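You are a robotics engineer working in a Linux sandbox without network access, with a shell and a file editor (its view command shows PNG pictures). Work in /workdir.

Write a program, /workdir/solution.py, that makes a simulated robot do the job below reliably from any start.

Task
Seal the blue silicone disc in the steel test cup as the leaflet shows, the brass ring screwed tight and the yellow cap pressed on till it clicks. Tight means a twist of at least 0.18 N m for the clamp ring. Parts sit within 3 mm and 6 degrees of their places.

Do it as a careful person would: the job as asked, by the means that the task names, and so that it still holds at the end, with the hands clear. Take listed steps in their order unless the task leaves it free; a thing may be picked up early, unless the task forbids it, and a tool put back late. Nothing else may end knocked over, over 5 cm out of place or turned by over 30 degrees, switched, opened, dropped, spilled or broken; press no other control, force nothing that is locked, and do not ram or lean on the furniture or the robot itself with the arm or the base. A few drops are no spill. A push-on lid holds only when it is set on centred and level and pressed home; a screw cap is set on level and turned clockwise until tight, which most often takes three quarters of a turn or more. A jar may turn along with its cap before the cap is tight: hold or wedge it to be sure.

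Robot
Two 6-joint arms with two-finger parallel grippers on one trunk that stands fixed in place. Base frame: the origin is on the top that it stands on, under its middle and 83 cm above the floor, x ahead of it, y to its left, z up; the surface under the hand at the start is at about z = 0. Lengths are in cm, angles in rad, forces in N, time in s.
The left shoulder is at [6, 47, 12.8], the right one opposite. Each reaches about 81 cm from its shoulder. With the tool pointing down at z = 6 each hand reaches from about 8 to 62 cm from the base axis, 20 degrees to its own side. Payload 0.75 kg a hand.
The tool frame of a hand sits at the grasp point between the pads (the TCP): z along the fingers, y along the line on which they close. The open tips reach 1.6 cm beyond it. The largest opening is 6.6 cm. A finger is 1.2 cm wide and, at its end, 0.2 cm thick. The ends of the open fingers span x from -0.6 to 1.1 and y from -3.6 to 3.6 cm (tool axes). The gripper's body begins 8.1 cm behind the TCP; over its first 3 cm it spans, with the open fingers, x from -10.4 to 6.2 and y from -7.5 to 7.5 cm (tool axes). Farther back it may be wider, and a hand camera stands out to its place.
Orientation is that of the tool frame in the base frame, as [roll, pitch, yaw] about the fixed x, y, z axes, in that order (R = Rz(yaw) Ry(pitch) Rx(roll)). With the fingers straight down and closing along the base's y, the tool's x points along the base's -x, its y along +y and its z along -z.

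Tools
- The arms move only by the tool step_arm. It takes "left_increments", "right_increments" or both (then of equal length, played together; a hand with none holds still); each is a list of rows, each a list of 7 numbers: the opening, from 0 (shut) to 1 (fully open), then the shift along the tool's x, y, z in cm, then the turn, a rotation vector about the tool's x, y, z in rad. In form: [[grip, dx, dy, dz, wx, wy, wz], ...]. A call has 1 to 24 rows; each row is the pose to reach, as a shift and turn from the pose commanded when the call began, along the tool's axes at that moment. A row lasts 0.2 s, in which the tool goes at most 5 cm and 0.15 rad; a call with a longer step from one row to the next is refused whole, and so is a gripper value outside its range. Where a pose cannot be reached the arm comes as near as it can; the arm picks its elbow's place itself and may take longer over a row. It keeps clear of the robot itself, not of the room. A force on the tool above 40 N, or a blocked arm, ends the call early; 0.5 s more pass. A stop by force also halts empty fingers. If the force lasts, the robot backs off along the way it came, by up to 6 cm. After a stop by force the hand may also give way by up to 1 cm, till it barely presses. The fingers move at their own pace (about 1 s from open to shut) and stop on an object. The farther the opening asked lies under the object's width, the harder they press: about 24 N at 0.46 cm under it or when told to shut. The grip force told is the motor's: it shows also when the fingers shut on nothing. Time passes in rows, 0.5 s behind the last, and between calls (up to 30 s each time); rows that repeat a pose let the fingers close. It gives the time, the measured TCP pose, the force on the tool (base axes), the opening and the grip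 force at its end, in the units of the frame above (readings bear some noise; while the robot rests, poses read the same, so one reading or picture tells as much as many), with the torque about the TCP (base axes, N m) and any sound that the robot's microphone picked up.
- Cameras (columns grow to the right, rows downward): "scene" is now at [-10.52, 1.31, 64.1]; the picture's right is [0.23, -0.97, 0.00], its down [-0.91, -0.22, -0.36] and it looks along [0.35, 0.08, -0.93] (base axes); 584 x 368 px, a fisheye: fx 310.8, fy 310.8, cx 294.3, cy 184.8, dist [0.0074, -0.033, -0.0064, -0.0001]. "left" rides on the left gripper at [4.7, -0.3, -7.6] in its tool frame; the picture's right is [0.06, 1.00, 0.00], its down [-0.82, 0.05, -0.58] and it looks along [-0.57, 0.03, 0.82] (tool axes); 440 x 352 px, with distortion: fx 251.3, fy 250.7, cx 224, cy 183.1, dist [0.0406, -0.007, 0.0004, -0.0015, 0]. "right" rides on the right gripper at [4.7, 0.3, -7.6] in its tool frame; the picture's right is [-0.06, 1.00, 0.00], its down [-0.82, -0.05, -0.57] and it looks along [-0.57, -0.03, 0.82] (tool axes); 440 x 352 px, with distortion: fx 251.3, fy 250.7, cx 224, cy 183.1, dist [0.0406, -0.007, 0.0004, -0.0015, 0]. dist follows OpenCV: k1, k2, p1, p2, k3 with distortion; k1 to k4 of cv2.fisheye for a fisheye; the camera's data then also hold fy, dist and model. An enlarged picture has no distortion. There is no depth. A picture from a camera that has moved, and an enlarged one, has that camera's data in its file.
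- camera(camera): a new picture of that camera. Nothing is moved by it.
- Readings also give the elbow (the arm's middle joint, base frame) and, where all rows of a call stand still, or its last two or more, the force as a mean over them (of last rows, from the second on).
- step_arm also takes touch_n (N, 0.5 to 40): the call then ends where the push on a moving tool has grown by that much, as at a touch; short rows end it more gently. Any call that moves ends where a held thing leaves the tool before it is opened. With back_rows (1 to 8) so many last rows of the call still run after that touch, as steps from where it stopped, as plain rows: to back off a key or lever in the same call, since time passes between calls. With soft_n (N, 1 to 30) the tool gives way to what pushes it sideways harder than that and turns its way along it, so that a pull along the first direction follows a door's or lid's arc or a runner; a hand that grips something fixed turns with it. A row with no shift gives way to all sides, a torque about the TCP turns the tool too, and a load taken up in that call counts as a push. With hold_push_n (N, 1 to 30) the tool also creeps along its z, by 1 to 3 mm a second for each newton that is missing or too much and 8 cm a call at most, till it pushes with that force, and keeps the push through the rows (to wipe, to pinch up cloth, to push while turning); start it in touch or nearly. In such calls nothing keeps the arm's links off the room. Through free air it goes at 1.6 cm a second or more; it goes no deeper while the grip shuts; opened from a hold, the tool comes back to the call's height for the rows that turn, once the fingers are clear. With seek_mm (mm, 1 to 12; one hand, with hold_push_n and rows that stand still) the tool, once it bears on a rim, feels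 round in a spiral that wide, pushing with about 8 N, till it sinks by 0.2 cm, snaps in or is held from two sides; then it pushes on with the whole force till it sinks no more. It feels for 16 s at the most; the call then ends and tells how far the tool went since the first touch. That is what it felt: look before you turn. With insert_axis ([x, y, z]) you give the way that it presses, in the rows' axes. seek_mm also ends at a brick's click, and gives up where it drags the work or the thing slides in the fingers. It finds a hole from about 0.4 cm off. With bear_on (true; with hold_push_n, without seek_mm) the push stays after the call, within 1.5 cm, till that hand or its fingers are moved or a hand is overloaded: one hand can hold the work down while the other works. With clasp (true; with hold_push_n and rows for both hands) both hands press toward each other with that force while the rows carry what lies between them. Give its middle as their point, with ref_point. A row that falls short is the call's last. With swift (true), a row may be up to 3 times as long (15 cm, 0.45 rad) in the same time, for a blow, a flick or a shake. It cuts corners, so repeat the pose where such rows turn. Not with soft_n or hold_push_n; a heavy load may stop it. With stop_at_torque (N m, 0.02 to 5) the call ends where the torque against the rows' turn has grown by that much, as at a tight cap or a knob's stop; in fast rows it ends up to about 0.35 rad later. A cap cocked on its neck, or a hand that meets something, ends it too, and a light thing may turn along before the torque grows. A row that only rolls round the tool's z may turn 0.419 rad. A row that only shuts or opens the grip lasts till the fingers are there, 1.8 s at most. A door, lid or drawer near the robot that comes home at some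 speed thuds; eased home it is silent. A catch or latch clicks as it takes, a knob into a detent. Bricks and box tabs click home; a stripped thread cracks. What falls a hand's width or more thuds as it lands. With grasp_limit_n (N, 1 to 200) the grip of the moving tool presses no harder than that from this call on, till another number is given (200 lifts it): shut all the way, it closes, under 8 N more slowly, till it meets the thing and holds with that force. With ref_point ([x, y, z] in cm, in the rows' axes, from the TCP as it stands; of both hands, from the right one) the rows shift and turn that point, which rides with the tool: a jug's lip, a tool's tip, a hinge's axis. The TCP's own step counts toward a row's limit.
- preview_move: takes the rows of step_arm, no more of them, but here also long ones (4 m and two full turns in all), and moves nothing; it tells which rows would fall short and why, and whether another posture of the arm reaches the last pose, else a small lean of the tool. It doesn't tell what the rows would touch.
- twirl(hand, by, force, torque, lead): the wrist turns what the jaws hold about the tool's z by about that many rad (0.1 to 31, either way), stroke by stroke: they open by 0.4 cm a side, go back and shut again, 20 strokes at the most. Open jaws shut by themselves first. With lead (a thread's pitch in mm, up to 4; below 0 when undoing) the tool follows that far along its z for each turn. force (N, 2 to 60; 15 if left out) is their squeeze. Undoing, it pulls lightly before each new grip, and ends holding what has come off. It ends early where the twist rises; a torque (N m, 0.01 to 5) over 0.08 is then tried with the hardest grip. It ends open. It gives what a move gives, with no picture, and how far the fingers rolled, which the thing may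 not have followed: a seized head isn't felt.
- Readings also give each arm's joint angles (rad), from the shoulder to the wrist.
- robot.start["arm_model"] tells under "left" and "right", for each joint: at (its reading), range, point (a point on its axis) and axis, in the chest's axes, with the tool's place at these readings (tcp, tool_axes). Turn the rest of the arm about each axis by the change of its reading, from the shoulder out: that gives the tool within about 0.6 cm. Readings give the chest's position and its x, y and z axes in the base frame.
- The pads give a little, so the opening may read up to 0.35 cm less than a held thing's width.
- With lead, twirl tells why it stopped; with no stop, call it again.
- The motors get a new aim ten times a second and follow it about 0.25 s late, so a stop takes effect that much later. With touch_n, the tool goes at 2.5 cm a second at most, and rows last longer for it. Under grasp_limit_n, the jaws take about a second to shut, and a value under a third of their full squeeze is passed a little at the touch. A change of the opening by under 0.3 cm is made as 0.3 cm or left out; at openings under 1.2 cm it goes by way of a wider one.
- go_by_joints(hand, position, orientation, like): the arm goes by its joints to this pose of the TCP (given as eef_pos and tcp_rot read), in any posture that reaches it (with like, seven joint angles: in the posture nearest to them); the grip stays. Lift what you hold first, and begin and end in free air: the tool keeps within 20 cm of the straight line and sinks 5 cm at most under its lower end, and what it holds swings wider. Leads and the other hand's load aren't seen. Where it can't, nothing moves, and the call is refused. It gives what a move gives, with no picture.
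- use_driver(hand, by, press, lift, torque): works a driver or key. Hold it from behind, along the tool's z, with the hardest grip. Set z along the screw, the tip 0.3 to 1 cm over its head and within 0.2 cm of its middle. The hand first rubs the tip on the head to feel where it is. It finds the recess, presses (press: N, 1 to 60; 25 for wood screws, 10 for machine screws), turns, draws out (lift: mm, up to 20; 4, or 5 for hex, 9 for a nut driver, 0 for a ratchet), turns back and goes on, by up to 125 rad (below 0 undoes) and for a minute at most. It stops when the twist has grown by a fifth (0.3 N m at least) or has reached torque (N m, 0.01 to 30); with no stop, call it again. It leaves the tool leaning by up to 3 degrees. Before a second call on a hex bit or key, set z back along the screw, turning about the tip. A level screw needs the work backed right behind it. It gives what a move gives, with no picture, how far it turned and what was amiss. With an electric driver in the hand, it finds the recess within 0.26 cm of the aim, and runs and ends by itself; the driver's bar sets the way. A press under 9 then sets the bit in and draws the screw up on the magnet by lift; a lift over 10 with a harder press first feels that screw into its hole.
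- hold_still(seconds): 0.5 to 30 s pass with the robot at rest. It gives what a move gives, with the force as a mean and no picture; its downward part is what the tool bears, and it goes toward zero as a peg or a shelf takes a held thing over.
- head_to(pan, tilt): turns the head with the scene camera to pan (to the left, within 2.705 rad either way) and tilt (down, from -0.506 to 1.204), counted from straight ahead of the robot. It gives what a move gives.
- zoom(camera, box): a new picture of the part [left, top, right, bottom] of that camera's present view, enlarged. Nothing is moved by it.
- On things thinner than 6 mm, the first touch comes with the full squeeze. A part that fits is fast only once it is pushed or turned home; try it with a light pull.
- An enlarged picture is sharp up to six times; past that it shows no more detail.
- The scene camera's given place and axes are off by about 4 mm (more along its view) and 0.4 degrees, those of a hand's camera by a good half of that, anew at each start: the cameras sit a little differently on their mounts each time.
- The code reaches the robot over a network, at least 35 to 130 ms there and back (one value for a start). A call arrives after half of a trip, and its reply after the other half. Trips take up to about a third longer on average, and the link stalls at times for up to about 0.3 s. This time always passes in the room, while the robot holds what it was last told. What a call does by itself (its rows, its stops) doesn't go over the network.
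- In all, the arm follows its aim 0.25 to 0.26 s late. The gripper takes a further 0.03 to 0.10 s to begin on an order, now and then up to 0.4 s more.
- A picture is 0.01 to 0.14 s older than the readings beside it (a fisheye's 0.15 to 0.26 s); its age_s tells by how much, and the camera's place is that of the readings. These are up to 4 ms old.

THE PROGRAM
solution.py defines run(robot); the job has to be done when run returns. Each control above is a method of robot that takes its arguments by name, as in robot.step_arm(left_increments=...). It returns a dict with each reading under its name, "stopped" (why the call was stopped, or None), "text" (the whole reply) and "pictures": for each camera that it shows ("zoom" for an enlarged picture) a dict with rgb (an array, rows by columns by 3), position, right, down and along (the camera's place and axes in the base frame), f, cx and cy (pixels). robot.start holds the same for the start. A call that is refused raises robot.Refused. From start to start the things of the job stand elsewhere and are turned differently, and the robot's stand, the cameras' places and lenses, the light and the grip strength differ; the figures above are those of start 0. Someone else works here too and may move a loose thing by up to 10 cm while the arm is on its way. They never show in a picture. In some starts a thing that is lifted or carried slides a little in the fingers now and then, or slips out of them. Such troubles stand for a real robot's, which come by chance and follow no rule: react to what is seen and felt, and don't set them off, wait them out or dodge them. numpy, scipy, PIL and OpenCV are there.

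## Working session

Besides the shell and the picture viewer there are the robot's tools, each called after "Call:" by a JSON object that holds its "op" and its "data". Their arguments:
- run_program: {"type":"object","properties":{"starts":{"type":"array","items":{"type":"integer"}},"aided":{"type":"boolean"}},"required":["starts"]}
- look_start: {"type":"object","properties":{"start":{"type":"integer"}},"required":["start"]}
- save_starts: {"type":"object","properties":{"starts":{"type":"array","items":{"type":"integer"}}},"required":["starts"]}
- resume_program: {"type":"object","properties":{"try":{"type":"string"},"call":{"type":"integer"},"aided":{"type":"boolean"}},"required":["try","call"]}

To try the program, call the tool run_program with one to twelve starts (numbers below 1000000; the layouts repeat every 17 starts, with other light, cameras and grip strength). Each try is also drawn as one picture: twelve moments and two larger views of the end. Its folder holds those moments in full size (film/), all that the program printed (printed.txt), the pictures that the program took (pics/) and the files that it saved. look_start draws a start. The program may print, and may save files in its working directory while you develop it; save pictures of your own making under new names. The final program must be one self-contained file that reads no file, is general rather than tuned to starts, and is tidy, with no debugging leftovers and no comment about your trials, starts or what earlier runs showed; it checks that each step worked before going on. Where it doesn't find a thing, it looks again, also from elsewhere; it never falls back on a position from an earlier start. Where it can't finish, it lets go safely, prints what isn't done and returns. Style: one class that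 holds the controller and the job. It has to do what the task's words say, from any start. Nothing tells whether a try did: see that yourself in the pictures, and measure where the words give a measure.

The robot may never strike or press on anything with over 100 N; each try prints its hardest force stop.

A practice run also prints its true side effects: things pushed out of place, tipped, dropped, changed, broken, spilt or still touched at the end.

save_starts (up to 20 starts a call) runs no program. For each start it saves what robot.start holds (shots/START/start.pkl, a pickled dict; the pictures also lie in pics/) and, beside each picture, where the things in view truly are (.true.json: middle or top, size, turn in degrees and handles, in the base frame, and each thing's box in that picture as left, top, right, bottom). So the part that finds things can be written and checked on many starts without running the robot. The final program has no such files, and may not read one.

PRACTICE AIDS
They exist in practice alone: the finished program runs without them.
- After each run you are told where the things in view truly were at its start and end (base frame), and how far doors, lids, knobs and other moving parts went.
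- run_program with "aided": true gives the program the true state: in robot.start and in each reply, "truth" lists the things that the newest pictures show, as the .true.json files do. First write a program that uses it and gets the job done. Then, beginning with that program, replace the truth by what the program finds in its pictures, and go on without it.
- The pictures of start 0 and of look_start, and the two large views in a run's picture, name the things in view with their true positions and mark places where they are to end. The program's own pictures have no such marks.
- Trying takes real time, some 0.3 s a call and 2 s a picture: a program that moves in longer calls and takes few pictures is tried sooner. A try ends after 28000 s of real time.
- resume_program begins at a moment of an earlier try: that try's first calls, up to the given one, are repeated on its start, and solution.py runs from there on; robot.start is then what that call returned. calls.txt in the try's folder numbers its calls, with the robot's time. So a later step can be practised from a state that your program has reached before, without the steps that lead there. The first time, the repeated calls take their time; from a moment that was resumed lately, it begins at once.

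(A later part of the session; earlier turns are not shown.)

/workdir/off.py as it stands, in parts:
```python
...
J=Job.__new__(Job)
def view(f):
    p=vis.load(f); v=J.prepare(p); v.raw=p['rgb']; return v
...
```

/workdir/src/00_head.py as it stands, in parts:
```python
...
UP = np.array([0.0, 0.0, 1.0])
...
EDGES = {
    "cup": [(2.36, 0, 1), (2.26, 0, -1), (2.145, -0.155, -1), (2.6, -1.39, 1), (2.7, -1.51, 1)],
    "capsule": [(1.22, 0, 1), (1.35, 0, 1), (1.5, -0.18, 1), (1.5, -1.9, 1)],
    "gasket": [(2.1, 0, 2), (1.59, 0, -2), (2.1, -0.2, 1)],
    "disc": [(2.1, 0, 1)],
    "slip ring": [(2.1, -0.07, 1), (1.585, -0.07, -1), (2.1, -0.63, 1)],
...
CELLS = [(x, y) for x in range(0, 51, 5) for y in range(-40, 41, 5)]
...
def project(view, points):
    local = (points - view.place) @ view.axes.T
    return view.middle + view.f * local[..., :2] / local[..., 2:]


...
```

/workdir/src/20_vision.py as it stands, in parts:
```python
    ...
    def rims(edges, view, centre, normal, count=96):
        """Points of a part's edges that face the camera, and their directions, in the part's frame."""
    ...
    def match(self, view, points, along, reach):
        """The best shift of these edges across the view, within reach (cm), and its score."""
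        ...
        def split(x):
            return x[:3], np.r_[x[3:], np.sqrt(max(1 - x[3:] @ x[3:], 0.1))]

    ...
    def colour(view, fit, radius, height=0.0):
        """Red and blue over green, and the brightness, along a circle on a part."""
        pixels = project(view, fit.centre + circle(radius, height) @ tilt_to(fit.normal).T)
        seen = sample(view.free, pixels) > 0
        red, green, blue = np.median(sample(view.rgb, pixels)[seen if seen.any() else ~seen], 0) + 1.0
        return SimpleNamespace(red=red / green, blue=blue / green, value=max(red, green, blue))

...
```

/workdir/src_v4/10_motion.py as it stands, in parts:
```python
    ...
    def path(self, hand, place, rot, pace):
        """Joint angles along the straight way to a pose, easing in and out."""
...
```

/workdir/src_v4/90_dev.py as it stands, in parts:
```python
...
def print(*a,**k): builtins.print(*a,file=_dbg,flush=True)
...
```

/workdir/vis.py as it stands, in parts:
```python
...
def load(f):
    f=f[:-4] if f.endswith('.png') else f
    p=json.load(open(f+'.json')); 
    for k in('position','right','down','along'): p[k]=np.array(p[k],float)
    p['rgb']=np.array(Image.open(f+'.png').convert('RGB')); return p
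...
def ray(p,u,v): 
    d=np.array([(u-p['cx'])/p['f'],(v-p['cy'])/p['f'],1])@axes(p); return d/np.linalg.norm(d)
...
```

```bash
cd /workdir && cat src/30_skills.py src/40_job.py
```

```text
    # ---------------------------------------------------------------- skills

    def tip(self):
        place, rot = self.tool(self.hand)
        return place + rot @ TIP

    def go(self, tip, rot=None, pace=3.0):
        """Take the working hand's fingertips to a place, with the tool's true axes as given."""
        if rot is None:
            rot = self.tool(self.hand)[1]
        self.move(self.hand, tip - rot @ TIP, self.lean[self.hand].T @ rot, pace)

    def rise(self):
        """Go straight up till the fingers and their load clear everything; returns that height."""
        high = self.offset[self.hand][2] + self.seat_model()[2] + 2.0
        if self.held:
            part = PARTS[self.held.name]
            high += max(part.height - part.depth, 0.0)
        if self.tip()[2] < high - 0.6:
            self.go(np.r_[self.tip()[:2], high], pace=1.5)
        return high

    def travel(self, tip, rot=DOWN):
        high = self.rise()
        self.go(np.r_[tip[:2], max(high, tip[2])], rot, pace=2.2 if self.held else 3.5)
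        if tip[2] < high - 0.3:
            self.go(tip, rot, pace=1.5)

    def carry(self, tip, rot):
        """Bring the part over the cup, keeping it low till it is beside it."""
        away = (self.tip() - self.seat)[:2]
        if np.hypot(*away) > 10.0:
            part = PARTS[self.held.name]
            low = self.offset[self.hand][2] + CARRY_HEIGHT + max(part.height - part.depth, 0.0)
            self.go(np.r_[self.tip()[:2], low], rot, pace=1.5)
            self.go(np.r_[self.seat[:2] + 7.5 * unit(away), low], rot, pace=2.5)
        if self.tip()[2] < tip[2] - 0.5:
            self.go(np.r_[self.tip()[:2], tip[2]], pace=1.5)
        self.go(tip, rot, pace=2.2)

    def park(self, hand):
        """Take a hand out of the scene camera's way; one that holds a part stays low."""
        place = np.array([22.0, 35.0 * HANDS[hand], 25.0])
        if hand == self.hand and self.held:
            self.travel(np.r_[self.held.home[0][:2], self.rise()], self.upright())
        elif np.linalg.norm(self.pose(hand)[0] - place) > 3.0:
            if hand == self.hand:
                self.rise()
            self.move(hand, place, DOWN, 4.0)

    def settle(self, tip, sideways, upward, tries=8):
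        """Nudge the fingertips till the readings put them at a place; returns False where they meet a top first."""
        band = self.band[self.hand].copy()
        for _ in range(tries):
            miss = tip - self.tip()
            aside = np.hypot(*miss[:2])
            if aside < sideways and abs(miss[2]) < upward:
                break
            self.nudge(self.hand, miss, wrist=aside < 0.3 and abs(miss[2]) < upward)
            if self.state[self.hand + "_force"][2] > 6.0:
                self.band[self.hand] = band
                self.press(self.hand, 0.0, rows=2)
                return False
        return True

    def jaws(self, opening, force=200.0, rows=1):
        grips = [float(np.clip(opening / STROKE, 0, 1))] * rows
        return self.send(self.hand, [self.aim[self.hand]] * rows, grips, grasp_limit_n=force)[self.hand + "_opening"]

    def feel(self, reading, count=3):
        """The mean of a reading of the working hand while it stands still."""
        return np.mean([self.send(self.hand, [self.aim[self.hand]])[f"{self.hand}_{reading}"]
                        for _ in range(count)], axis=0)

    def use(self, hand):
        """Make this the working hand, with the other one out of its way."""
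        if hand != self.hand:
            self.park(self.hand)
            self.hand, self.seat = hand, None

    def visit_seat(self):
        """Find the cup with the working hand, and level that hand by it if it is empty."""
        guess = self.find_seat()
        centre = guess + self.offset[self.hand]
        if self.held:
            self.travel(centre + [0.5, 2.5 * HANDS[self.hand], 4.5], self.upright())
            self.see_seat(centre, (0.7, 0.3, 0.008))
            return
        self.grip[self.hand] = 1.0
        rot = self.grasp_axes(guess, UP)
        spreads, clear_views = (0.9, 0.5, 0.05), 0
        for above in (4.5, 2.5, 3.0, 2.5):
            self.travel(centre + above * UP, rot)
            view, fit = self.see_seat(centre, spreads)
            self.level(self.hand, view, fit)
            centre = fit.centre
            clear_views = clear_views + 1 if fit.quality > 0.72 else 0
            if clear_views == 2:
                break
            spreads = (0.3, 0.2, 0.015) if clear_views else (0.5, 0.3, 0.05)
        self.seat, self.offset[self.hand] = centre, centre - guess

    def grasp_axes(self, centre, normal):
        """The tool's axes for taking a part: square to it, closing level, clear of the cup and the trunk."""
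        def cost(rot):
            body = centre + np.array([[6.8, 0, 0], [-9.8, 0, 0], [0, 7.5, 0], [0, -7.5, 0]]) @ rot.T
            crowding = np.maximum(6.5 - np.hypot(*body.T[:2]), 0).max()
            if self.seat is not None and np.hypot(*(self.seat - centre)[:2]) > 3.0:
                fingers = centre + np.outer([-5.0, -3.0, 3.0, 5.0], rot[:, 1])
                crowding += np.maximum(5.5 - np.hypot(*(fingers - self.seat).T[:2]), 0).max()
            crowding += 8.0 * sum(abs(rot[:, 1] @ way) ** 6 for way in self.barred)
            return crowding + 10.0 * abs(rot[2, 1]) + 0.5 * np.arccos(np.clip(rot[1, 1], -1, 1))

        return min((tilt_to(normal) @ turn(np.radians(yaw) * UP) @ DOWN for yaw in range(-90, 91, 10)), key=cost)

    def approach(self, name, guess, hover):
        """Hover over a part till the hand is square to it; returns its fit and the tool's axes for taking it."""
        self.grip[self.hand] = min((PARTS[name].width + 1.2) / STROKE, 1.0)
        rot = self.grasp_axes(guess, UP)
        (self.travel if hover > 3.0 else self.go)(guess + hover * UP, rot)
        tilt = 0.1 if name in ("clamp ring", "cap") else 0.015
        fit = self.search(name, guess, UP, (0.7, 0.5, tilt), (UP, (1.2, 0.8, 0.18)))[1]
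        leaning = tilt > 0.05 or fit.normal[2] < np.cos(0.06)
        for above in (1.6, 0.8, 0.8) if leaning else (0.8, 0.8):
            if not fit.found:
                break
            normal = fit.normal if fit.normal[2] < np.cos(0.06) else UP
            rot = self.grasp_axes(fit.centre, normal)
            self.go(fit.centre + above * normal, rot, pace=1.5)
            spreads = (0.25, 0.15, 0.03 if leaning else 0.015)
            fit = self.search(name, fit.centre, fit.normal, spreads, (UP, (0.4, 0.3, 0.18)))[1]
            if above < 1.0 and fit.normal @ normal > np.cos(0.08):
                break
        if not fit.found:
            raise RuntimeError(f"the {name} is not where it was seen")
        return fit, rot

    def straddle(self, name, fit, rot):
        """Bring the open fingers round a part, by what the hand's camera sees; returns whether they got down."""
        offset = rot[:, 2] * PARTS[name].depth
        allowed = np.array([0.15, 0.08, 0.08]) * (1.0 if PARTS[name].height < 1.0 else 1.5)
        self.go(fit.centre + offset, rot, pace=0.7)
        for _ in range(4):
            if not self.settle(fit.centre + offset, allowed[1], 0.75 * allowed[2]):
                return False
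            seen = self.see(name, fit.centre, -rot[:, 2], (0.15, 0.1, 0.015))[1]
            if not seen.found:
                raise RuntimeError(f"the {name} is not between the fingers")
            fit.centre, fit.normal = seen.centre, seen.normal
            if (np.abs(rot.T @ (fit.centre + offset - self.tip())) < allowed).all():
                break
        return True

    def pinch(self, part):
        """Close on a soft part with a feather grip; returns whether it is light yet sure.

        The jaws move in whole millimetres from where they rest. Opened from a squeeze and closed by as much
        again, they press in only as far as their pads had given, which is about a seventh of that squeeze.
        """
        reached, opening = part.width, part.width - 0.1
        for attempt in range(12):
            self.jaws(max(reached, opening) + 0.4)
            reached = self.jaws(opening, rows=2)
            force = self.state[self.hand + "_finger_force"]
            if force < 1.4 * part.force and 0.4 * part.force < self.feel("finger_force") < part.force:
                return True
            chatters = force > 18.0
            opening = reached + (0.1 * (-1) ** attempt if chatters else -0.1 * (force < part.force))
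        return False

    def take_raised(self, name, fit, rot):
        """Close on a part that the fingertips can reach down beside; returns the width that is held, if any."""
        part = PARTS[name]
        for _ in range(3):
            if not self.straddle(name, fit, rot):
                if part.height < 0.5 or (self.tip() - fit.centre) @ rot[:, 2] < 0.35 * part.depth:
                    return None
            if name != "gasket":
                self.jaws(0.0, part.force, rows=8)
                return part.width
            if self.pinch(part):
                return part.width
            self.jaws(part.width + 1.1, rows=2)
            rot = rot @ turn(0.13 * UP)
        raise RuntimeError("the gasket can't be held lightly enough")

    def take_flat(self, name, fit, rot, side):
        """Close on a thin part that lies on a bare top, a gasket by its wall; returns the width held, if any."""
        width, aside = (0.5, 1.85 * side) if name == "gasket" else (PARTS[name].width, 0.0)
        self.go(fit.centre + rot @ [0.0, aside, -1.0], rot, pace=0.7)
        self.jaws(width + 1.1)
        self.go(fit.centre + rot @ [0.0, aside, -0.3], rot, pace=0.5)
        if not self.settle(fit.centre + rot @ [0.0, aside, -0.3], 0.1, 0.1):
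            return None
        self.go(fit.centre + rot @ [0.0, aside, PARTS[name].height + 0.1], rot, pace=0.3)
        self.jaws(0.0, 8.0, rows=8)
        return width

    def lift(self, name, fit, width):
        """Lift what the fingers have closed on a little; returns whether it stays in them."""
        part = PARTS[name]
        place, rot = self.tool(self.hand)
        before = rot.T @ (fit.centre - place) * [1, width < part.width, 1]
        self.held = SimpleNamespace(name=name, centre=before, normal=rot.T @ fit.normal, width=width,
                                    home=(self.tip(), rot))
        self.go(self.tip() - 0.5 * rot[:, 2], rot, pace=0.5)
        try:
            self.see_held((0.1, 0.2, 0.03))
        except RuntimeError:
            self.jaws(width + 1.1, rows=2)
            return False
        slid = self.held.centre[2] - before[2]
        if slid < 0.5 * part.depth and self.feel("finger_force") > 0.25:
            return True
        if part.height > 0.5:
            self.go(self.tip() + max(0.5 - slid, 0.0) * rot[:, 2], rot, pace=0.5)
        self.let_go(1.1)
        return False

    def pick(self, name, guess):
        """Take a part, from another side where something is in the way of a finger."""
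        part, self.barred = PARTS[name], []
        for attempt in range(5):
            fit, rot = self.approach(name, guess, 4.0 if attempt == 0 else 2.5)
            flat = part.height < 0.5 and fit.centre[2] - self.offset[self.hand][2] < part.lies - 0.55
            width = None if flat else self.take_raised(name, fit, rot)
            if not width and part.height < 0.5:
                width = self.take_flat(name, fit, rot, (-1) ** attempt)
            if not width:
                self.barred.append(rot[:, 1])
            elif self.lift(name, fit, width):
                self.barred = []
                return
            guess = fit.centre
            self.go(self.tip() - 1.5 * rot[:, 2], rot, pace=1.0)
        raise RuntimeError(f"the {name} doesn't stay in the fingers")

    def upright(self):
        """The tool's axes that hold the part level."""
        normal = DOWN @ self.held.normal
        return DOWN if normal[2] > np.cos(0.045) else tilt_to(normal).T @ DOWN

    def align(self, gap, allowed):
        """Hold the part over its seat, with its underside, or else the fingertips, this far above it."""
        part = PARTS[self.held.name]
        rot = self.upright()

        def goal(gap):
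            top = rot @ (self.held.centre - TIP)
            return self.seat + np.r_[-top[:2], max(gap, 0.15) if part.height < 1 else gap + part.height - top[2]]

        covering = self.held.name in ("clamp ring", "cap")
        self.carry(goal(2.2) + [0.6, 0.0, 0.0] if covering else goal(1.3), rot)
        self.see_seat(self.seat, (0.45, 0.15, 0.008))
        rot = self.upright()
        self.go(goal(gap + 0.4), rot, pace=0.8)
        for attempt in range(8):
            self.settle(goal(gap), 0.8 * allowed, 0.12)
            self.see_seat(self.seat, (0.15, 0.06, 0.008), least=-1.0 if covering else 0.25)
            miss = goal(gap) - self.tip()
            place, axes = self.tool(self.hand)
            miss[:2] = (self.seat - place - axes @ self.held.centre)[:2]
            if np.hypot(*miss[:2]) < allowed * (1 + 0.1 * attempt) and abs(miss[2]) < 0.15:
                return
            rot = axes
        raise RuntimeError(f"the {self.held.name} can't be centred")

    def set_down(self, way):
        """Lower the part by this much, bear on it lightly and let it go."""
        self.go(self.tip() - way * UP, pace=0.4)
        self.press(self.hand, 3.0)
        self.press(self.hand, 0.0, rows=2)
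        self.let_go(1.2)

    def let_go(self, margin=0.7):
        self.jaws(self.held.width + margin, rows=3)
        self.held = None

    # --------------------------------------------------------------- the job

    def set_cup(self):
        """Find the cup, and move it if it stands where the hands can't both work on it."""
        cup = self.find_seat()
        if cup[0] > TRUNK_ROOM and np.hypot(cup[0] - SHOULDER[0], abs(cup[1]) + SHOULDER[1]) < self.reach:
            return
        if self.held:
            self.put_back()
            self.survey(0)
        spot = self.free_spot(cup)
        self.use("left" if cup[1] > 0 else "right")
        try:
            self.visit_seat()
            self.pick(self.seat_model()[0], self.seat)
            spot += self.offset[self.hand]
            self.travel(spot + (self.tip()[2] - self.seat[2] + 2.5) * UP)
            self.see_held()
            rot = self.upright()
            self.go(spot - rot @ (self.held.centre - TIP) - 0.3 * UP, rot, pace=0.6)
        except RuntimeError:
            if self.held:
                self.put_back()
            raise
        finally:
            self.cup, self.seat, self.tiles = None, None, []
        self.let_go(1.2)
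        self.find_seat()

    def fetch(self, name):
        place = self.find_part(name)
        self.use("left" if place[1] > 0 else "right")
        if self.seat is None:
            self.visit_seat()
        self.spent.append(place)
        self.misled.append(place)
        self.trail += list(np.linspace(place, self.cup, 8))
        self.pick(name, place + self.offset[self.hand])
        self.misled = []
        self.lifted = True

    def put_back(self):
        """Set what the fingers hold down where it was taken from."""
        tip, rot = self.held.home
        self.travel(tip + 1.5 * UP, rot)
        self.go(tip, rot, pace=0.5)
        self.let_go(1.1)

    def inspect(self, name):
        """Look at the cup: the fit of this part in or on it, and whether it lies square in its place."""
        height = FITTED[len(self.stack)] + PARTS["cup"].height - self.seat_model()[2]
        self.grip[self.hand] = 1.0
        self.travel(self.seat + (2.2 + max(height, 0.0)) * UP)
        if name in ("clamp ring", "cap"):
            part = self.see(name, self.seat + (height + 0.3) * UP, UP, (0.5, 0.3, 0.08))[1]
            part.seated = part.found and part.normal[2] > np.cos(0.06) and part.centre[2] < self.seat[2] + height + 0.9
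            return part
        view, _ = self.see_seat(self.seat, (0.3, 0.1, 0.01), OUTSIDE)
        place, whole = self.seat + height * UP, view.free
        rim = self.colour(view, SimpleNamespace(centre=self.seat, normal=UP), 2.31)
        brightest = 0.55 * rim.value if name == "gasket" else np.inf
        if height < 0:
            self.hide_all_but_mouth(view, self.seat)
        part = self.identify(view, name, place, UP, (0.05, 0.08, 0.03), HOLE if name == "gasket" else None)
        miss = part.centre - place
        part.seated = (part.found and self.colour(view, part, 1.85).value < brightest
                       and np.hypot(*miss[:2]) < 0.25 and abs(miss[2]) < 0.3 and part.normal[2] > np.cos(0.09))
        if part.seated:
            return part
        view.free = whole
        part = self.identify(view, name, self.seat + 0.2 * UP, UP, (0.6, 0.4, 0.15))
        part.found &= part.quality > 0.6 and self.colour(view, part, 1.85).value < brightest
        part.seated = False
        return part

    def coax(self, name, fit):
        """Push a part that has lodged on the cup's rim to the middle, by closing the fingers round it."""
        way = (fit.centre - self.seat)[:2] * 1.0 - fit.normal[:2]
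        rot = turn(-np.arctan(way[0] / way[1]) * UP) @ DOWN
        self.go(self.seat + 1.5 * UP, rot)
        self.go(self.seat + 0.15 * UP, rot, pace=0.5)
        self.settle(self.seat + 0.15 * UP, 0.06, 0.08)
        self.jaws(PARTS[name].width, 3.0, rows=6)
        self.jaws(STROKE, rows=2)

    def drop_in(self, name):
        if self.held:
            self.align(-0.7 if PARTS[name].height > 1 else 0.25, 0.07)
            self.let_go()
        for _ in range(3):
            fit = self.inspect(name)
            if fit.seated:
                return
            if not fit.found:
                break
            self.coax(name, fit)
        raise RuntimeError(f"the {name} doesn't lie in its place")

    def take_ring(self, centre):
        """Wind the wrist back over the clamp ring and take it by its collar; returns its fit."""
        self.go(centre + 0.2 * UP, pace=0.6)
        self.roll(self.hand, -2.9)
        fit = self.see("clamp ring", centre, UP, (0.3, 0.15, 0.02))[1]
        if not fit.found:
            raise RuntimeError("the clamp ring is not on the cup")
        rot = self.tool(self.hand)[1]
        rot = tilt_to(-rot[:, 2]).T @ rot
        goal = fit.centre + rot @ [0.45, 0.0, 0.6]
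        self.go(goal, rot, pace=0.5)
        self.settle(goal, 0.1, 0.15)
        self.jaws(0.0)
        return fit

    def leave_ring(self):
        """Let go of the clamp ring; returns where its top is."""
        self.press(self.hand, 0.0, rows=2)
        self.jaws(5.8)
        self.held = None
        place, rot = self.tool(self.hand)
        self.go(self.tip() + 1.0 * UP, pace=0.6)
        return place + rot[:, 2] * (TIP[2] - 0.8)

    def is_tight(self, running):
        """Bear down so that the table holds the cup, turn on a little and read the twist beyond the running one."""
        twists = []
        for force in (17.0, 22.0, 24.0):
            self.press(self.hand, force)
            self.roll(self.hand, min(self.joints(self.hand)[5] + 0.14, 3.04), 0.05)
            twists.append(self.state[self.hand + "_wrist_torque"][2] - running)
            if len(twists) > 1 and max(twists) > TIGHT + 0.1:
                break
        return max(twists) > TIGHT + 0.05

    def screw_on(self, name):
        if self.held:
            self.align(0.4, 0.07)
            self.set_down(0.85)
        fit = self.inspect(name)
        if not fit.seated:
            raise RuntimeError("the clamp ring doesn't sit level on the cup")
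        self.grip[self.hand] = 5.8 / STROKE
        self.take_ring(fit.centre)
        running = []
        for _ in range(12):
            self.press(self.hand, 12.0)
            reply = self.roll(self.hand, 2.6, 0.25, stop_at_torque=0.12)
            twist = self.feel("wrist_torque")[2]
            if not reply["stopped"] and twist < min(running, default=0.15) + 0.1:
                running.append(twist)
            elif self.is_tight(min(running, default=0.15)):
                break
            self.take_ring(self.leave_ring())
        else:
            self.leave_ring()
            raise RuntimeError("the clamp ring doesn't come tight")
        top = self.leave_ring()
        self.go(top + 2.2 * UP, pace=1.0)
        self.go(top + 2.2 * UP, DOWN)
        fit = self.see(name, top, UP, (0.3, 0.15, 0.015))[1]
        if not fit.found or fit.normal[2] < np.cos(0.06) or fit.centre[2] - self.seat[2] > FITTED[5] + 0.35:
            raise RuntimeError("the clamp ring is not level and down on the cup")
        self.seat, self.cup = fit.centre, fit.centre - self.offset[self.hand]

    def press_on(self, name):
        if self.held:
            self.align(0.3, 0.08)
            self.heard = ""
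            self.set_down(0.7)
        fit = self.inspect(name)
        if not fit.seated:
            raise RuntimeError("the cap doesn't sit level on the ring")
        self.jaws(1.5)
        self.go(fit.centre + 0.4 * UP, DOWN, pace=0.8)
        self.settle(fit.centre + 0.4 * UP, 0.1, 0.15)
        self.go(fit.centre - 0.1 * UP, DOWN, pace=0.3)
        for force in (8.0, 13.0, 18.0, 22.0, 25.0, 28.0, 31.0):
            if self.clicked() or self.press(self.hand, force)["stopped"]:
                break
        self.press(self.hand, 0.0, rows=2)
        self.go(fit.centre + 1.0 * UP, pace=0.8)
        if not self.inspect(name).seated or not self.clicked():
            raise RuntimeError("the cap doesn't click home")

    def clicked(self):
        return "snap" in self.heard or "click" in self.heard

    def try_part(self, name):
        """Find out where the cup and the part are, and go on from there till the part is fitted."""
        if self.held:
            self.see_held()
        if self.cup is None:
            self.set_cup()
        if self.lifted and self.seat is None:
            self.visit_seat()
        if not self.held and not (self.lifted and self.inspect(name).found):
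            self.fetch(name)
        {"clamp ring": self.screw_on, "cap": self.press_on}.get(name, self.drop_in)(name)

    def fit_part(self, name):
        self.lifted = False
        for tries_left in reversed(range(12)):
            try:
                self.try_part(name)
                self.stack.append(name)
                return
            except RuntimeError:
                if not tries_left:
                    raise
                self.tiles = []
                if self.held is None:
                    self.jaws(STROKE)

    def run(self):
        try:
            for name in ORDER:
                self.fit_part(name)
        except (RuntimeError, self.robot.Refused) as reason:
            print(f"Not fitted: {', '.join(ORDER[len(self.stack):])} ({reason}).")
        try:
            if self.held:
                self.put_back()
            for hand in HANDS:
                self.park(hand)
        except (RuntimeError, self.robot.Refused) as reason:
            print(f"The hands are not parked ({reason}).")
```

```bash
cd /workdir && cat src/90_dev.py && cat mk.sh fin.sh && cat off.py offl.py sv2.py ed.py && cat res.py && ls runs | tail -5 && ls runs/058*/ 2>/dev/null | head -30
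```

```text
import pickle,builtins,base64
RESUME=None
_dbg=open('dbg.txt','w')
def print(*a,**k): builtins.print(*a,file=_dbg,flush=True)
np.set_printoptions(suppress=True,precision=2,linewidth=200)
class Dev(Job):
    def __init__(s,robot):
        s.log=[]; s.n=0; s.truth={}
        s.states={}; s.idents=[]
        if RESUME:
            s.__dict__.update(pickle.loads(base64.b64decode(RESUME))); s.robot=robot; s.tiles=[]
            if 'left_eef_pos' in robot.start: s.state=robot.start
        else: super().__init__(robot)
        s.note(robot.start,'start',{})
    def note(s,r,name,kw):
        for t in r.get('truth',[]) or []: s.truth[t['name']]=t
        s.log.append(dict(n=s.n,name=name,kw=kw,cmd=dict(s.aim),r={k:v for k,v in r.items() if k!='pictures'},pics={c:{k:v for k,v in p.items() if k!='rgb'} for c,p in r.get('pictures',{}).items()}))
    def call(s,name,**kw):
        s.states[s.n]=pickle.dumps({k:({a:b for a,b in v.items() if a!='pictures'} if k=='state' else v) for k,v in s.__dict__.items() if k not in('robot','log','states','truth','idents','tiles')})
        r=super().call(name,**kw); s.n+=1; s.note(r,name,kw)
        if r.get('stopped'): print(s.n,'STOPPED',r['stopped'])
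        return r
    def save(s):
        pickle.dump(s.log,open('log.pkl','wb')); pickle.dump(s.states,open('states.pkl','wb')); pickle.dump(s.idents,open('idents.pkl','wb'))
    def tr(s,*names):
        T=next(e['r']['truth'] for e in s.log[::-1] if e['r'].get('truth')) if any(e['r'].get('truth') for e in s.log) else []
        return [(t['name'],t['centre'],t.get('yaw'),t.get('tilt')) for t in T if any(n in t['name'] for n in names)]
    def identify(s,view,name,centre,normal,spreads,edges=None):
        fit=super().identify(view,name,centre,normal,spreads,edges); p,R=s.tool(s.hand)
        print(s.n,f'{s.state["time"]:.0f}s',name,'OK' if fit.found else 'NO','q%.2f s%.2f'%(fit.quality,fit.seen),'tool',R.T@(fit.centre-p)-TIP,'tilt',np.degrees(fit.normal[:2]).round(1),'at',fit.centre,'d',fit.centre-centre)
        s.idents.append(dict(n=s.n,name=name,centre=centre,normal=normal,spreads=spreads,edges=edges,fit=fit,place=view.place,axes=view.axes,free=np.packbits(view.free),hand=s.hand))
        im=np.clip(view.rgb,0,255).astype(np.uint8); im[view.free==0]=im[view.free==0]*0.8+[0,30,0]
        P,_=s.rims(edges or EDGES[name],view,fit.centre,fit.normal,48)
        for u,w in project(view,fit.centre+P@tilt_to(fit.normal).T): cv2.circle(im,(int(round(u)),int(round(w))),0,(255,0,0),-1)
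        cv2.imwrite(f'v{s.n:03d}_{name[:4]}.jpg',im[...,::-1],[1,90])
        return fit
    def find(s,name,*a):
        c=super().find(name,*a); print(s.n,'FIND',name,c); return c
    def free_spot(s,*a):
        c=super().free_spot(*a); print(s.n,'SPOT',c); return c
    def feel(s,reading,count=3):
        v=super().feel(reading,count)
        if 'finger' in reading: print(s.n,' feel %.2f'%v)
        return v
    def jaws(s,o,f=200.,rows=1):
        r=super().jaws(o,f,rows)
        if o<4.3 and not getattr(s,'quiet',0): print(s.n,' jaws',round(o,3),f,'->',s.state[s.hand+'_opening'],s.state[s.hand+'_finger_force'])
        return r
    def settle(s,*a,**k):
        r=super().settle(*a,**k)
        if not r: print(s.n,'BLOCKED')
        return r
    def try_part(s,name):
        try: super().try_part(name)
        except RuntimeError as e: print('SETBACK',str(e)[:70],'@%d'%s.n); raise
    def inspect(s,name):
        f=super().inspect(name); print('INSPECT',bool(f.seated),name,bool(f.found),f.centre-s.seat); return f
    def is_tight(s,running):
        s.running=running; r=super().is_tight(running); s.running=None; return r
    def roll(s,h,a,step=.4,**k):
        q=s.joints(h)[5]; r=super().roll(h,a,step,**k); t=s.state[h+'_wrist_torque'][2]
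        if step==.05: print('CONFIRM %.2f'%(t-s.running),s.running,s.state[h+'_force'])
        if step==.25: print('STROKE %.1f %.2f'%(s.joints(h)[5]-q,t),s.state[h+'_force'])
        return r
    def press(s,h,f,rows=4,**k):
        r=super().press(h,f,rows,**k)
        if len(s.stack)==6 and f>3: print('PRESS',f,s.state[h+'_force'],s.heard)
        return r
    def fit_part(s,name):
        print(s.n,'=====',name); super().fit_part(name); print('TRUTH',s.tr('cup',name[:4]))
def run(robot):
    j=Dev(robot)
    try: main(j)
    finally: j.save()
def main(j): j.run()
#!/bin/bash
# mk.sh exp.py [runs/DIR call] : development build (with the controller's state of that moment for resume_program)
cd /workdir; cat src/[0-8]*.py src/90_dev.py $1 > solution.py
if [ -n "$2" ]; then python3 - "$2" "$3" <<'P'
import sys,pickle,base64
s=open('solution.py').read(); b=pickle.load(open(sys.argv[1]+'/states.pkl','rb'))[int(sys.argv[2])]
open('solution.py','w').write(s.replace('RESUME=None','RESUME=%r'%base64.b64encode(b)))
P
fi
python3 -m py_compile solution.py
#!/bin/bash
cd /workdir; { cat src/[0-8]*.py; printf '\n\ndef run(robot):\n    Job(robot).run()\n'; } > solution.py; python3 -m py_compile solution.py; python3 -m pyflakes solution.py 2>/dev/null; awk 'length>120{print FILENAME": "FNR": "length}' solution.py; wc -l solution.py
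import sys,glob,json,pickle,numpy as np,cv2
from PIL import Image
import vis
src=''.join(open(f).read() for f in sorted(glob.glob('/workdir/src/[0-8]*.py')))
exec(compile(src,'src','exec'))
J=Job.__new__(Job)
def view(f):
    p=vis.load(f); v=J.prepare(p); v.raw=p['rgb']; return v
def draw(v,edges,c,n,S=2,col=(255,0,0),im=None):
    if im is None: im=cv2.resize(v.raw,None,fx=S,fy=S,interpolation=cv2.INTER_CUBIC)
    P,_=J.rims(edges,v,c,n)
    for u,w in project(v,c+P@tilt_to(n).T): cv2.circle(im,(int((u+.5)*S),int((w+.5)*S)),1,col,-1)
    return im
def sheet(ims,out='pics/a.png',cols=4):
    h=max(i.shape[0] for i in ims);w=max(i.shape[1] for i in ims); m=np.zeros((h*((len(ims)+cols-1)//cols),w*min(cols,len(ims)),3),np.uint8)
    for k,i in enumerate(ims): m[k//cols*h:k//cols*h+i.shape[0],k%cols*w:k%cols*w+i.shape[1]]=i
    Image.fromarray(m).save(out)
np.set_printoptions(suppress=True,precision=3,linewidth=200)
from off import *
import os,re
def views(run):
    """yield (ident dict, view, truth) for all identify calls of a run"""
    I=pickle.load(open(run+'/idents.pkl','rb')); L=pickle.load(open(run+'/log.pkl','rb'))
    files=sorted(glob.glob(run+'/pics/*_zoom.png'),key=lambda f:int(os.path.basename(f).split('_')[0])); Z=[e for e in L if e['name']=='zoom']
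    assert len(files)==len(Z),(len(files),len(Z))
    F={e['n']:(f,e) for f,e in zip(files,Z)}
    def get(i):
        n=max(k for k in F if k<=i['n']); f,e=F[n]; v=view(f); v.place,v.axes=i['place'],i['axes']
        v.free=np.unpackbits(i['free'])[:v.free.size].reshape(v.free.shape)
        return v,e['r'].get('truth') or []
    return I,get
from off import *
import time
from multiprocessing import Pool
D=pickle.load(open('dropped.pkl','rb'))
def scan(view,name,heights,normals,loose):
    out=[]
    for x,y in CELLS:
        best=(0,None)
        for h in heights:
            centre=np.array([x,y,h]); pixel=project(view,centre)
            if pixel.min()<0 or (pixel>view.free.shape[::-1]).any(): continue
            for n in normals:
                p,a=(v@tilt_to(n).T for v in J.rims(EDGES[name],view,centre,n,64))
                s,sh=J.match(view,centre+p,a,2.8); ray=centre+sh-view.place
                fit=SimpleNamespace(centre=view.place+ray*(h-view.place[2])/ray[2],normal=n)
                if s>best[0] and s>.1 and J.looks_like(view,name,fit): best=(s,fit.centre)
        if best[0]: out.append(best)
    return out
def one(d):
    run,n,z,name,t,T=d; V=[view(f) for f in z]; s='%s %d %s %s t%d:'%(run[-2:],n,name,t['centre'],t['tilt'])
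    real=[np.array(u['centre']) for u in T if u['name']==t['name'] or 'cup' in u['name']]
    for heights,normals in (([PARTS[name].lies],[UP]),([PARTS[name].height+.6],[UP]),([PARTS[name].height+.6],[UP]+list(unit(circle(.3,1,8))))):
        C=sum([scan(v,name,heights,normals,0) for v in V],[])
        true=max([c[0] for c in C if np.hypot(*(c[1]-t['centre'])[:2])<2]+[0]); false=max([c[0] for c in C if all(np.hypot(*(c[1]-r)[:2])>3.2 for r in real)]+[0])
        s+='  %.2f/%.2f'%(true,false)
    return s
with Pool(4) as p: print('\n'.join(sorted(p.map(one,D),key=lambda s:s.split()[2])))
import glob
def sub(a,b,n=1):
    hit=[f for f in sorted(glob.glob('/workdir/src/*.py')) if a in open(f).read()]
    assert len(hit)==1,(hit,a[:80]); s=open(hit[0]).read(); assert n!=1 or s.count(a)==1,('many',a[:80]); open(hit[0],'w').write(s.replace(a,b))
def method(name,text):
    """replace a whole method of Job"""
    import re
    for f in sorted(glob.glob('/workdir/src/[0-8]*.py')):
        s=open(f).read(); m=re.search(r'(    @staticmethod\n)?    def %s\(.*?(?=\n    (def |@|# ---)|\Z)'%name,s,re.S)
        if m:
            t=text.strip('\n')+'\n' if text else ''
            s=s[:m.start()]+t+s[m.end()+(0 if text else 1):]
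            if m.end()==len(m.string) and not f.endswith('40_job.py'): s=s.rstrip('\n')+'\n\n'
            open(f,'w').write(s); return
    raise KeyError(name)
"""res.py RUNNO: per start: truth heights after each step, setbacks, twist"""
import sys,glob,re,pickle,numpy as np
for run in sum([sorted(glob.glob(f'runs/{r}_start*')) or [f'runs/{r}'] for r in sys.argv[1:]],[]):
    txt=open(run+'/dbg.txt').read(); L=pickle.load(open(run+'/log.pkl','rb'))
    # last truth of things in the cup before the clamp ring step
    m=re.search(r'^(\d+) ===== clamp',txt,re.M); inside={}
    for e in L:
        T=e['r'].get('truth') or []
        cup=[t for t in T if 'cup' in t['name']]
        if cup:
            for t in T:
                if np.hypot(*(np.array(t['centre'])-cup[0]['centre'])[:2])<.25 and t is not cup[0]:
                    inside.setdefault(t['name'].split()[-1] if 'ring' not in t['name'] else t['name'].split()[0],[]).append(t['centre'][2])
    s=' '.join('%s:%s'%(k[:4],'/'.join('%.1f'%z for z in sorted({round(z,1) for z in v if z<{'gasket':4.0,'capsule':2.2,'disc':3.9,'slip':4.35,'clamp':4.75,'cap':5.75}.get(k,9)}))) for k,v in inside.items())
    tw=[float(x) for x in re.findall(r'CONFIRM (\S+)',txt)]
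    print(run[5:],s,'tw',np.round(tw,2),'n',len(L))
    sec=None
    for l in txt.split('\n'):
        if '=====' in l: sec=l.replace(' =====','')
        if re.search('DROP|SURVEY [1-9]|SETBACK (?!forced)|Not fitted|not parked|INSPECT False',l): print('     ',sec,':',l[:110])
058_start80
058_start81
058_start82
058_start83
058_start84
runs/058_start74/:
calls.txt
dbg.txt
film
film.png
idents.pkl
log.pkl
pics
printed.txt
solution.py
states.pkl
v008_cup.jpg
v010_cup.jpg
v012_caps.jpg
v014_caps.jpg
v016_caps.jpg
v020_caps.jpg
v023_caps.jpg
v031_caps.jpg
v031_cup.jpg
v034_caps.jpg
v034_cup.jpg
v038_caps.jpg
v038_cup.jpg
v041_gask.jpg
v043_gask.jpg
v048_gask.jpg
v056_gask.jpg
v075_gask.jpg
v083_cup.jpg
```

```bash
cd /workdir; cat drop.py; cat dr.py gp.py
```

```text
class Dropper(Dev):
    """opens the jaws once per part somewhere on the way to the cup"""
    def __init__(s,robot):
        super().__init__(robot); s.rng=np.random.default_rng(int(abs(robot.start['left_eef_pos'][0])*1000)+SEED); s.dropped=set(); s.armed=False
    def carry(s,tip,rot):
        k=len(s.stack)
        if k in WHICH and k not in s.dropped:
            s.dropped.add(k); s.armed=True; s.togo=s.rng.uniform(0.03,1.0)*(np.hypot(*(s.tip()-tip)[:2])+4)
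        try: super().carry(tip,rot)
        finally: s.armed=False
    def send(s,hand,poses,grips=None,**o):
        if s.armed and hand==s.hand:
            p=s.aim[hand][0]
            for i,(q,_) in enumerate(poses):
                s.togo-=np.linalg.norm(q-p); p=q
                if s.togo<0:
                    s.armed=False; g=s.grip[hand]; poses=poses[:i+2]; wide=min((s.held.width+.5)/STROKE,1)
                    r=super().send(hand,poses,[g]*i+[wide]*(len(poses)-i)); super().send(hand,[s.aim[hand]]*2,[wide]*2)
                    if s.held.width<1 or s.held.name=='gasket' : super().send(hand,[s.aim[hand]]*2,[g]*2)
                    print('DROP',s.held.name,'at',s.tip(),'@%d'%s.n); raise RuntimeError('forced drop')
        return super().send(hand,poses,grips,**o)
    def survey(s,effort):
        super().survey(effort); print('SURVEY',effort,[(a[-6:],b,d) for a,b,c,d in s.tr(ORDER[len(s.stack)][:4])])
def run(robot):
    j=Dropper(robot)
    try: j.run()
    finally: j.save()
SEED=0; WHICH=range(7)
"""dr.py RUNNO: each forced or natural drop, where it landed (tilt), calls to recover, setbacks"""
import sys,glob,re,collections
for run in sum([sorted(glob.glob(f'runs/{r}_start*')) or [f'runs/{r}'] for r in sys.argv[1:]],[]):
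    txt=open(run+'/dbg.txt').read(); secs=re.split(r'\n(?=\d+ ===== )',txt); print('##',run[5:])
    for i,sec in enumerate(secs):
        n0=int(sec.split()[0]); n1=max([int(x) for x in re.findall(r'^(\d+) ',sec,re.M)])
        d=re.search(r'DROP.*?\n.*?(SURVEY \d (.*?)\n|\Z)',sec,re.S)
        sb=collections.Counter(re.sub(r'the (gasket|disc|capsule|slip ring|clamp ring|cap) ','',x) for x in re.findall(r'SETBACK (?!forced)(.*?) @',sec))
        print('  ',sec.split('\n')[0].replace('===== ',''),'+%d'%(n1-n0),(d[2] or '').replace("'",'') if d else '',dict(sb) or '', 'FAILED' if 'Not fitted' in sec else '')
"""gp.py RUNS: each feather lift of a gasket: pinches, force, depth before/after, outcome"""
import sys,glob,re
for r in sys.argv[1:]:
  for d in sorted(glob.glob(f'runs/{r}_start*')):
    L=open(d+'/dbg.txt').read().split('\n'); out=[]
    n=0
    for i,l in enumerate(L):
        m=re.match(r'(\d+)  jaws (\S+) 200.0 -> (\S+) (\S+)',l)
        if m and 3.5<float(m[2])<4.35:
            n+=1
            if 'feel' in L[i+1] and 'gasket' in L[i+2] and 'jaws' not in L[i+2]:
                dep=lambda x:-float(re.search(r'tool \[(.*?)\]',x)[1].split()[2])
                pre=next(x for x in L[i::-1] if 'gasket OK' in x); j=i+2
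                while 'gasket' in L[j+1] and L[j+1].split()[0]==L[j].split()[0]: j+=1
                f2=L[j+1].split()[-1] if 'feel' in L[j+1] else '-'
                rest=L[j+1:j+12]; res='lift'
                nxt=[x for x in rest if 'feel' not in x]
                for k,x in enumerate(nxt[:8]):
                    if 'DROP' in x: res='forced'; break
                    if 'SETBACK' in x: res='LOST'; break
                    if ' cup ' in x: res='ok%.2f'%dep(nxt[k-1]); break
                    if 'jaws' in x: break
                out.append(f"{n}x {L[i+1].split()[-1]}/{f2} {dep(pre):.2f}>{dep(L[j]):.2f} {res}"); n=0
    print(d[5:].replace('_start','/'),' | '.join(out))
```

```bash
cd /workdir && cat > cand.py <<'E'
"""collect scene-scan candidates for a part with colour features and labels"""
from off import *
import os
from multiprocessing import Pool
def surveys(run):
    L=pickle.load(open(run+'/log.pkl','rb'))
    files=sorted(glob.glob(run+'/pics/*_zoom.png'),key=lambda f:int(os.path.basename(f).split('_')[0])); Z=[e for e in L if e['name']=='zoom']
    if len(files)!=len(Z): return
    for f,e in zip(files,Z):
        if e['kw']['camera']=='scene':
            T=next((x['r']['truth'] for x in L[e['n']::-1] if x['name']=='camera' and x['r'].get('truth')),None)
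            if T: yield run,e['n'],f,T,L[0]['r'].get('truth')
def one(a):
    run,n,f,T,T0=a; v=view(f); out=[]
    for h in (1.8,0.8):
        for x,y in CELLS:
            centre=np.array([x,y,h]); pixel=project(v,centre)
            if pixel.min()<0 or (pixel>v.free.shape[::-1]).any(): continue
            p,al=J.rims(EDGES['gasket'],v,centre,UP,64)
            s,sh=J.match(v,centre+p,al,2.8); ray=centre+sh-v.place
            fit=SimpleNamespace(centre=v.place+ray*(h-v.place[2])/ray[2],normal=UP)
            if s>.4:
                def near(T):
                    d=[(np.linalg.norm(project(v,np.array(t['centre'],float))-project(v,fit.centre))*60/v.f,t) for t in T]
                    return min(d,key=lambda z:z[0])
                d,t=near(T); d0,t0=near(T0)
                lab=t['name'] if d<1.3 else 'stand:'+t0['name'] if d0<1.5 else 'none'
                out.append(dict(run=run,n=n,f=f,h=h,s=s,c=fit.centre,lab=lab,d=d,z=t['centre'][2],tilt=t.get('tilt'),col=[J.colour(v,fit,r) for r in (0.7,1.3,1.85,2.45)],med=np.median(v.rgb.max(2))))
    return out
if __name__=='__main__':
    A=[a for r in sys.argv[1:] for run in sorted(glob.glob(f'runs/{r}_start*')) if os.path.exists(run+'/log.pkl') for a in surveys(run)]
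    print(len(A))
    with Pool(2) as p: R=sum(p.map(one,A),[])
    pickle.dump(R,open('cand.pkl','wb')); print(len(R))
E
time python3 cand.py 054 055 057 058
```

```text
1498
Still running in the background as job /tmp/bash_jobs.1000/20be260bd8a7 (pid 11273).
```

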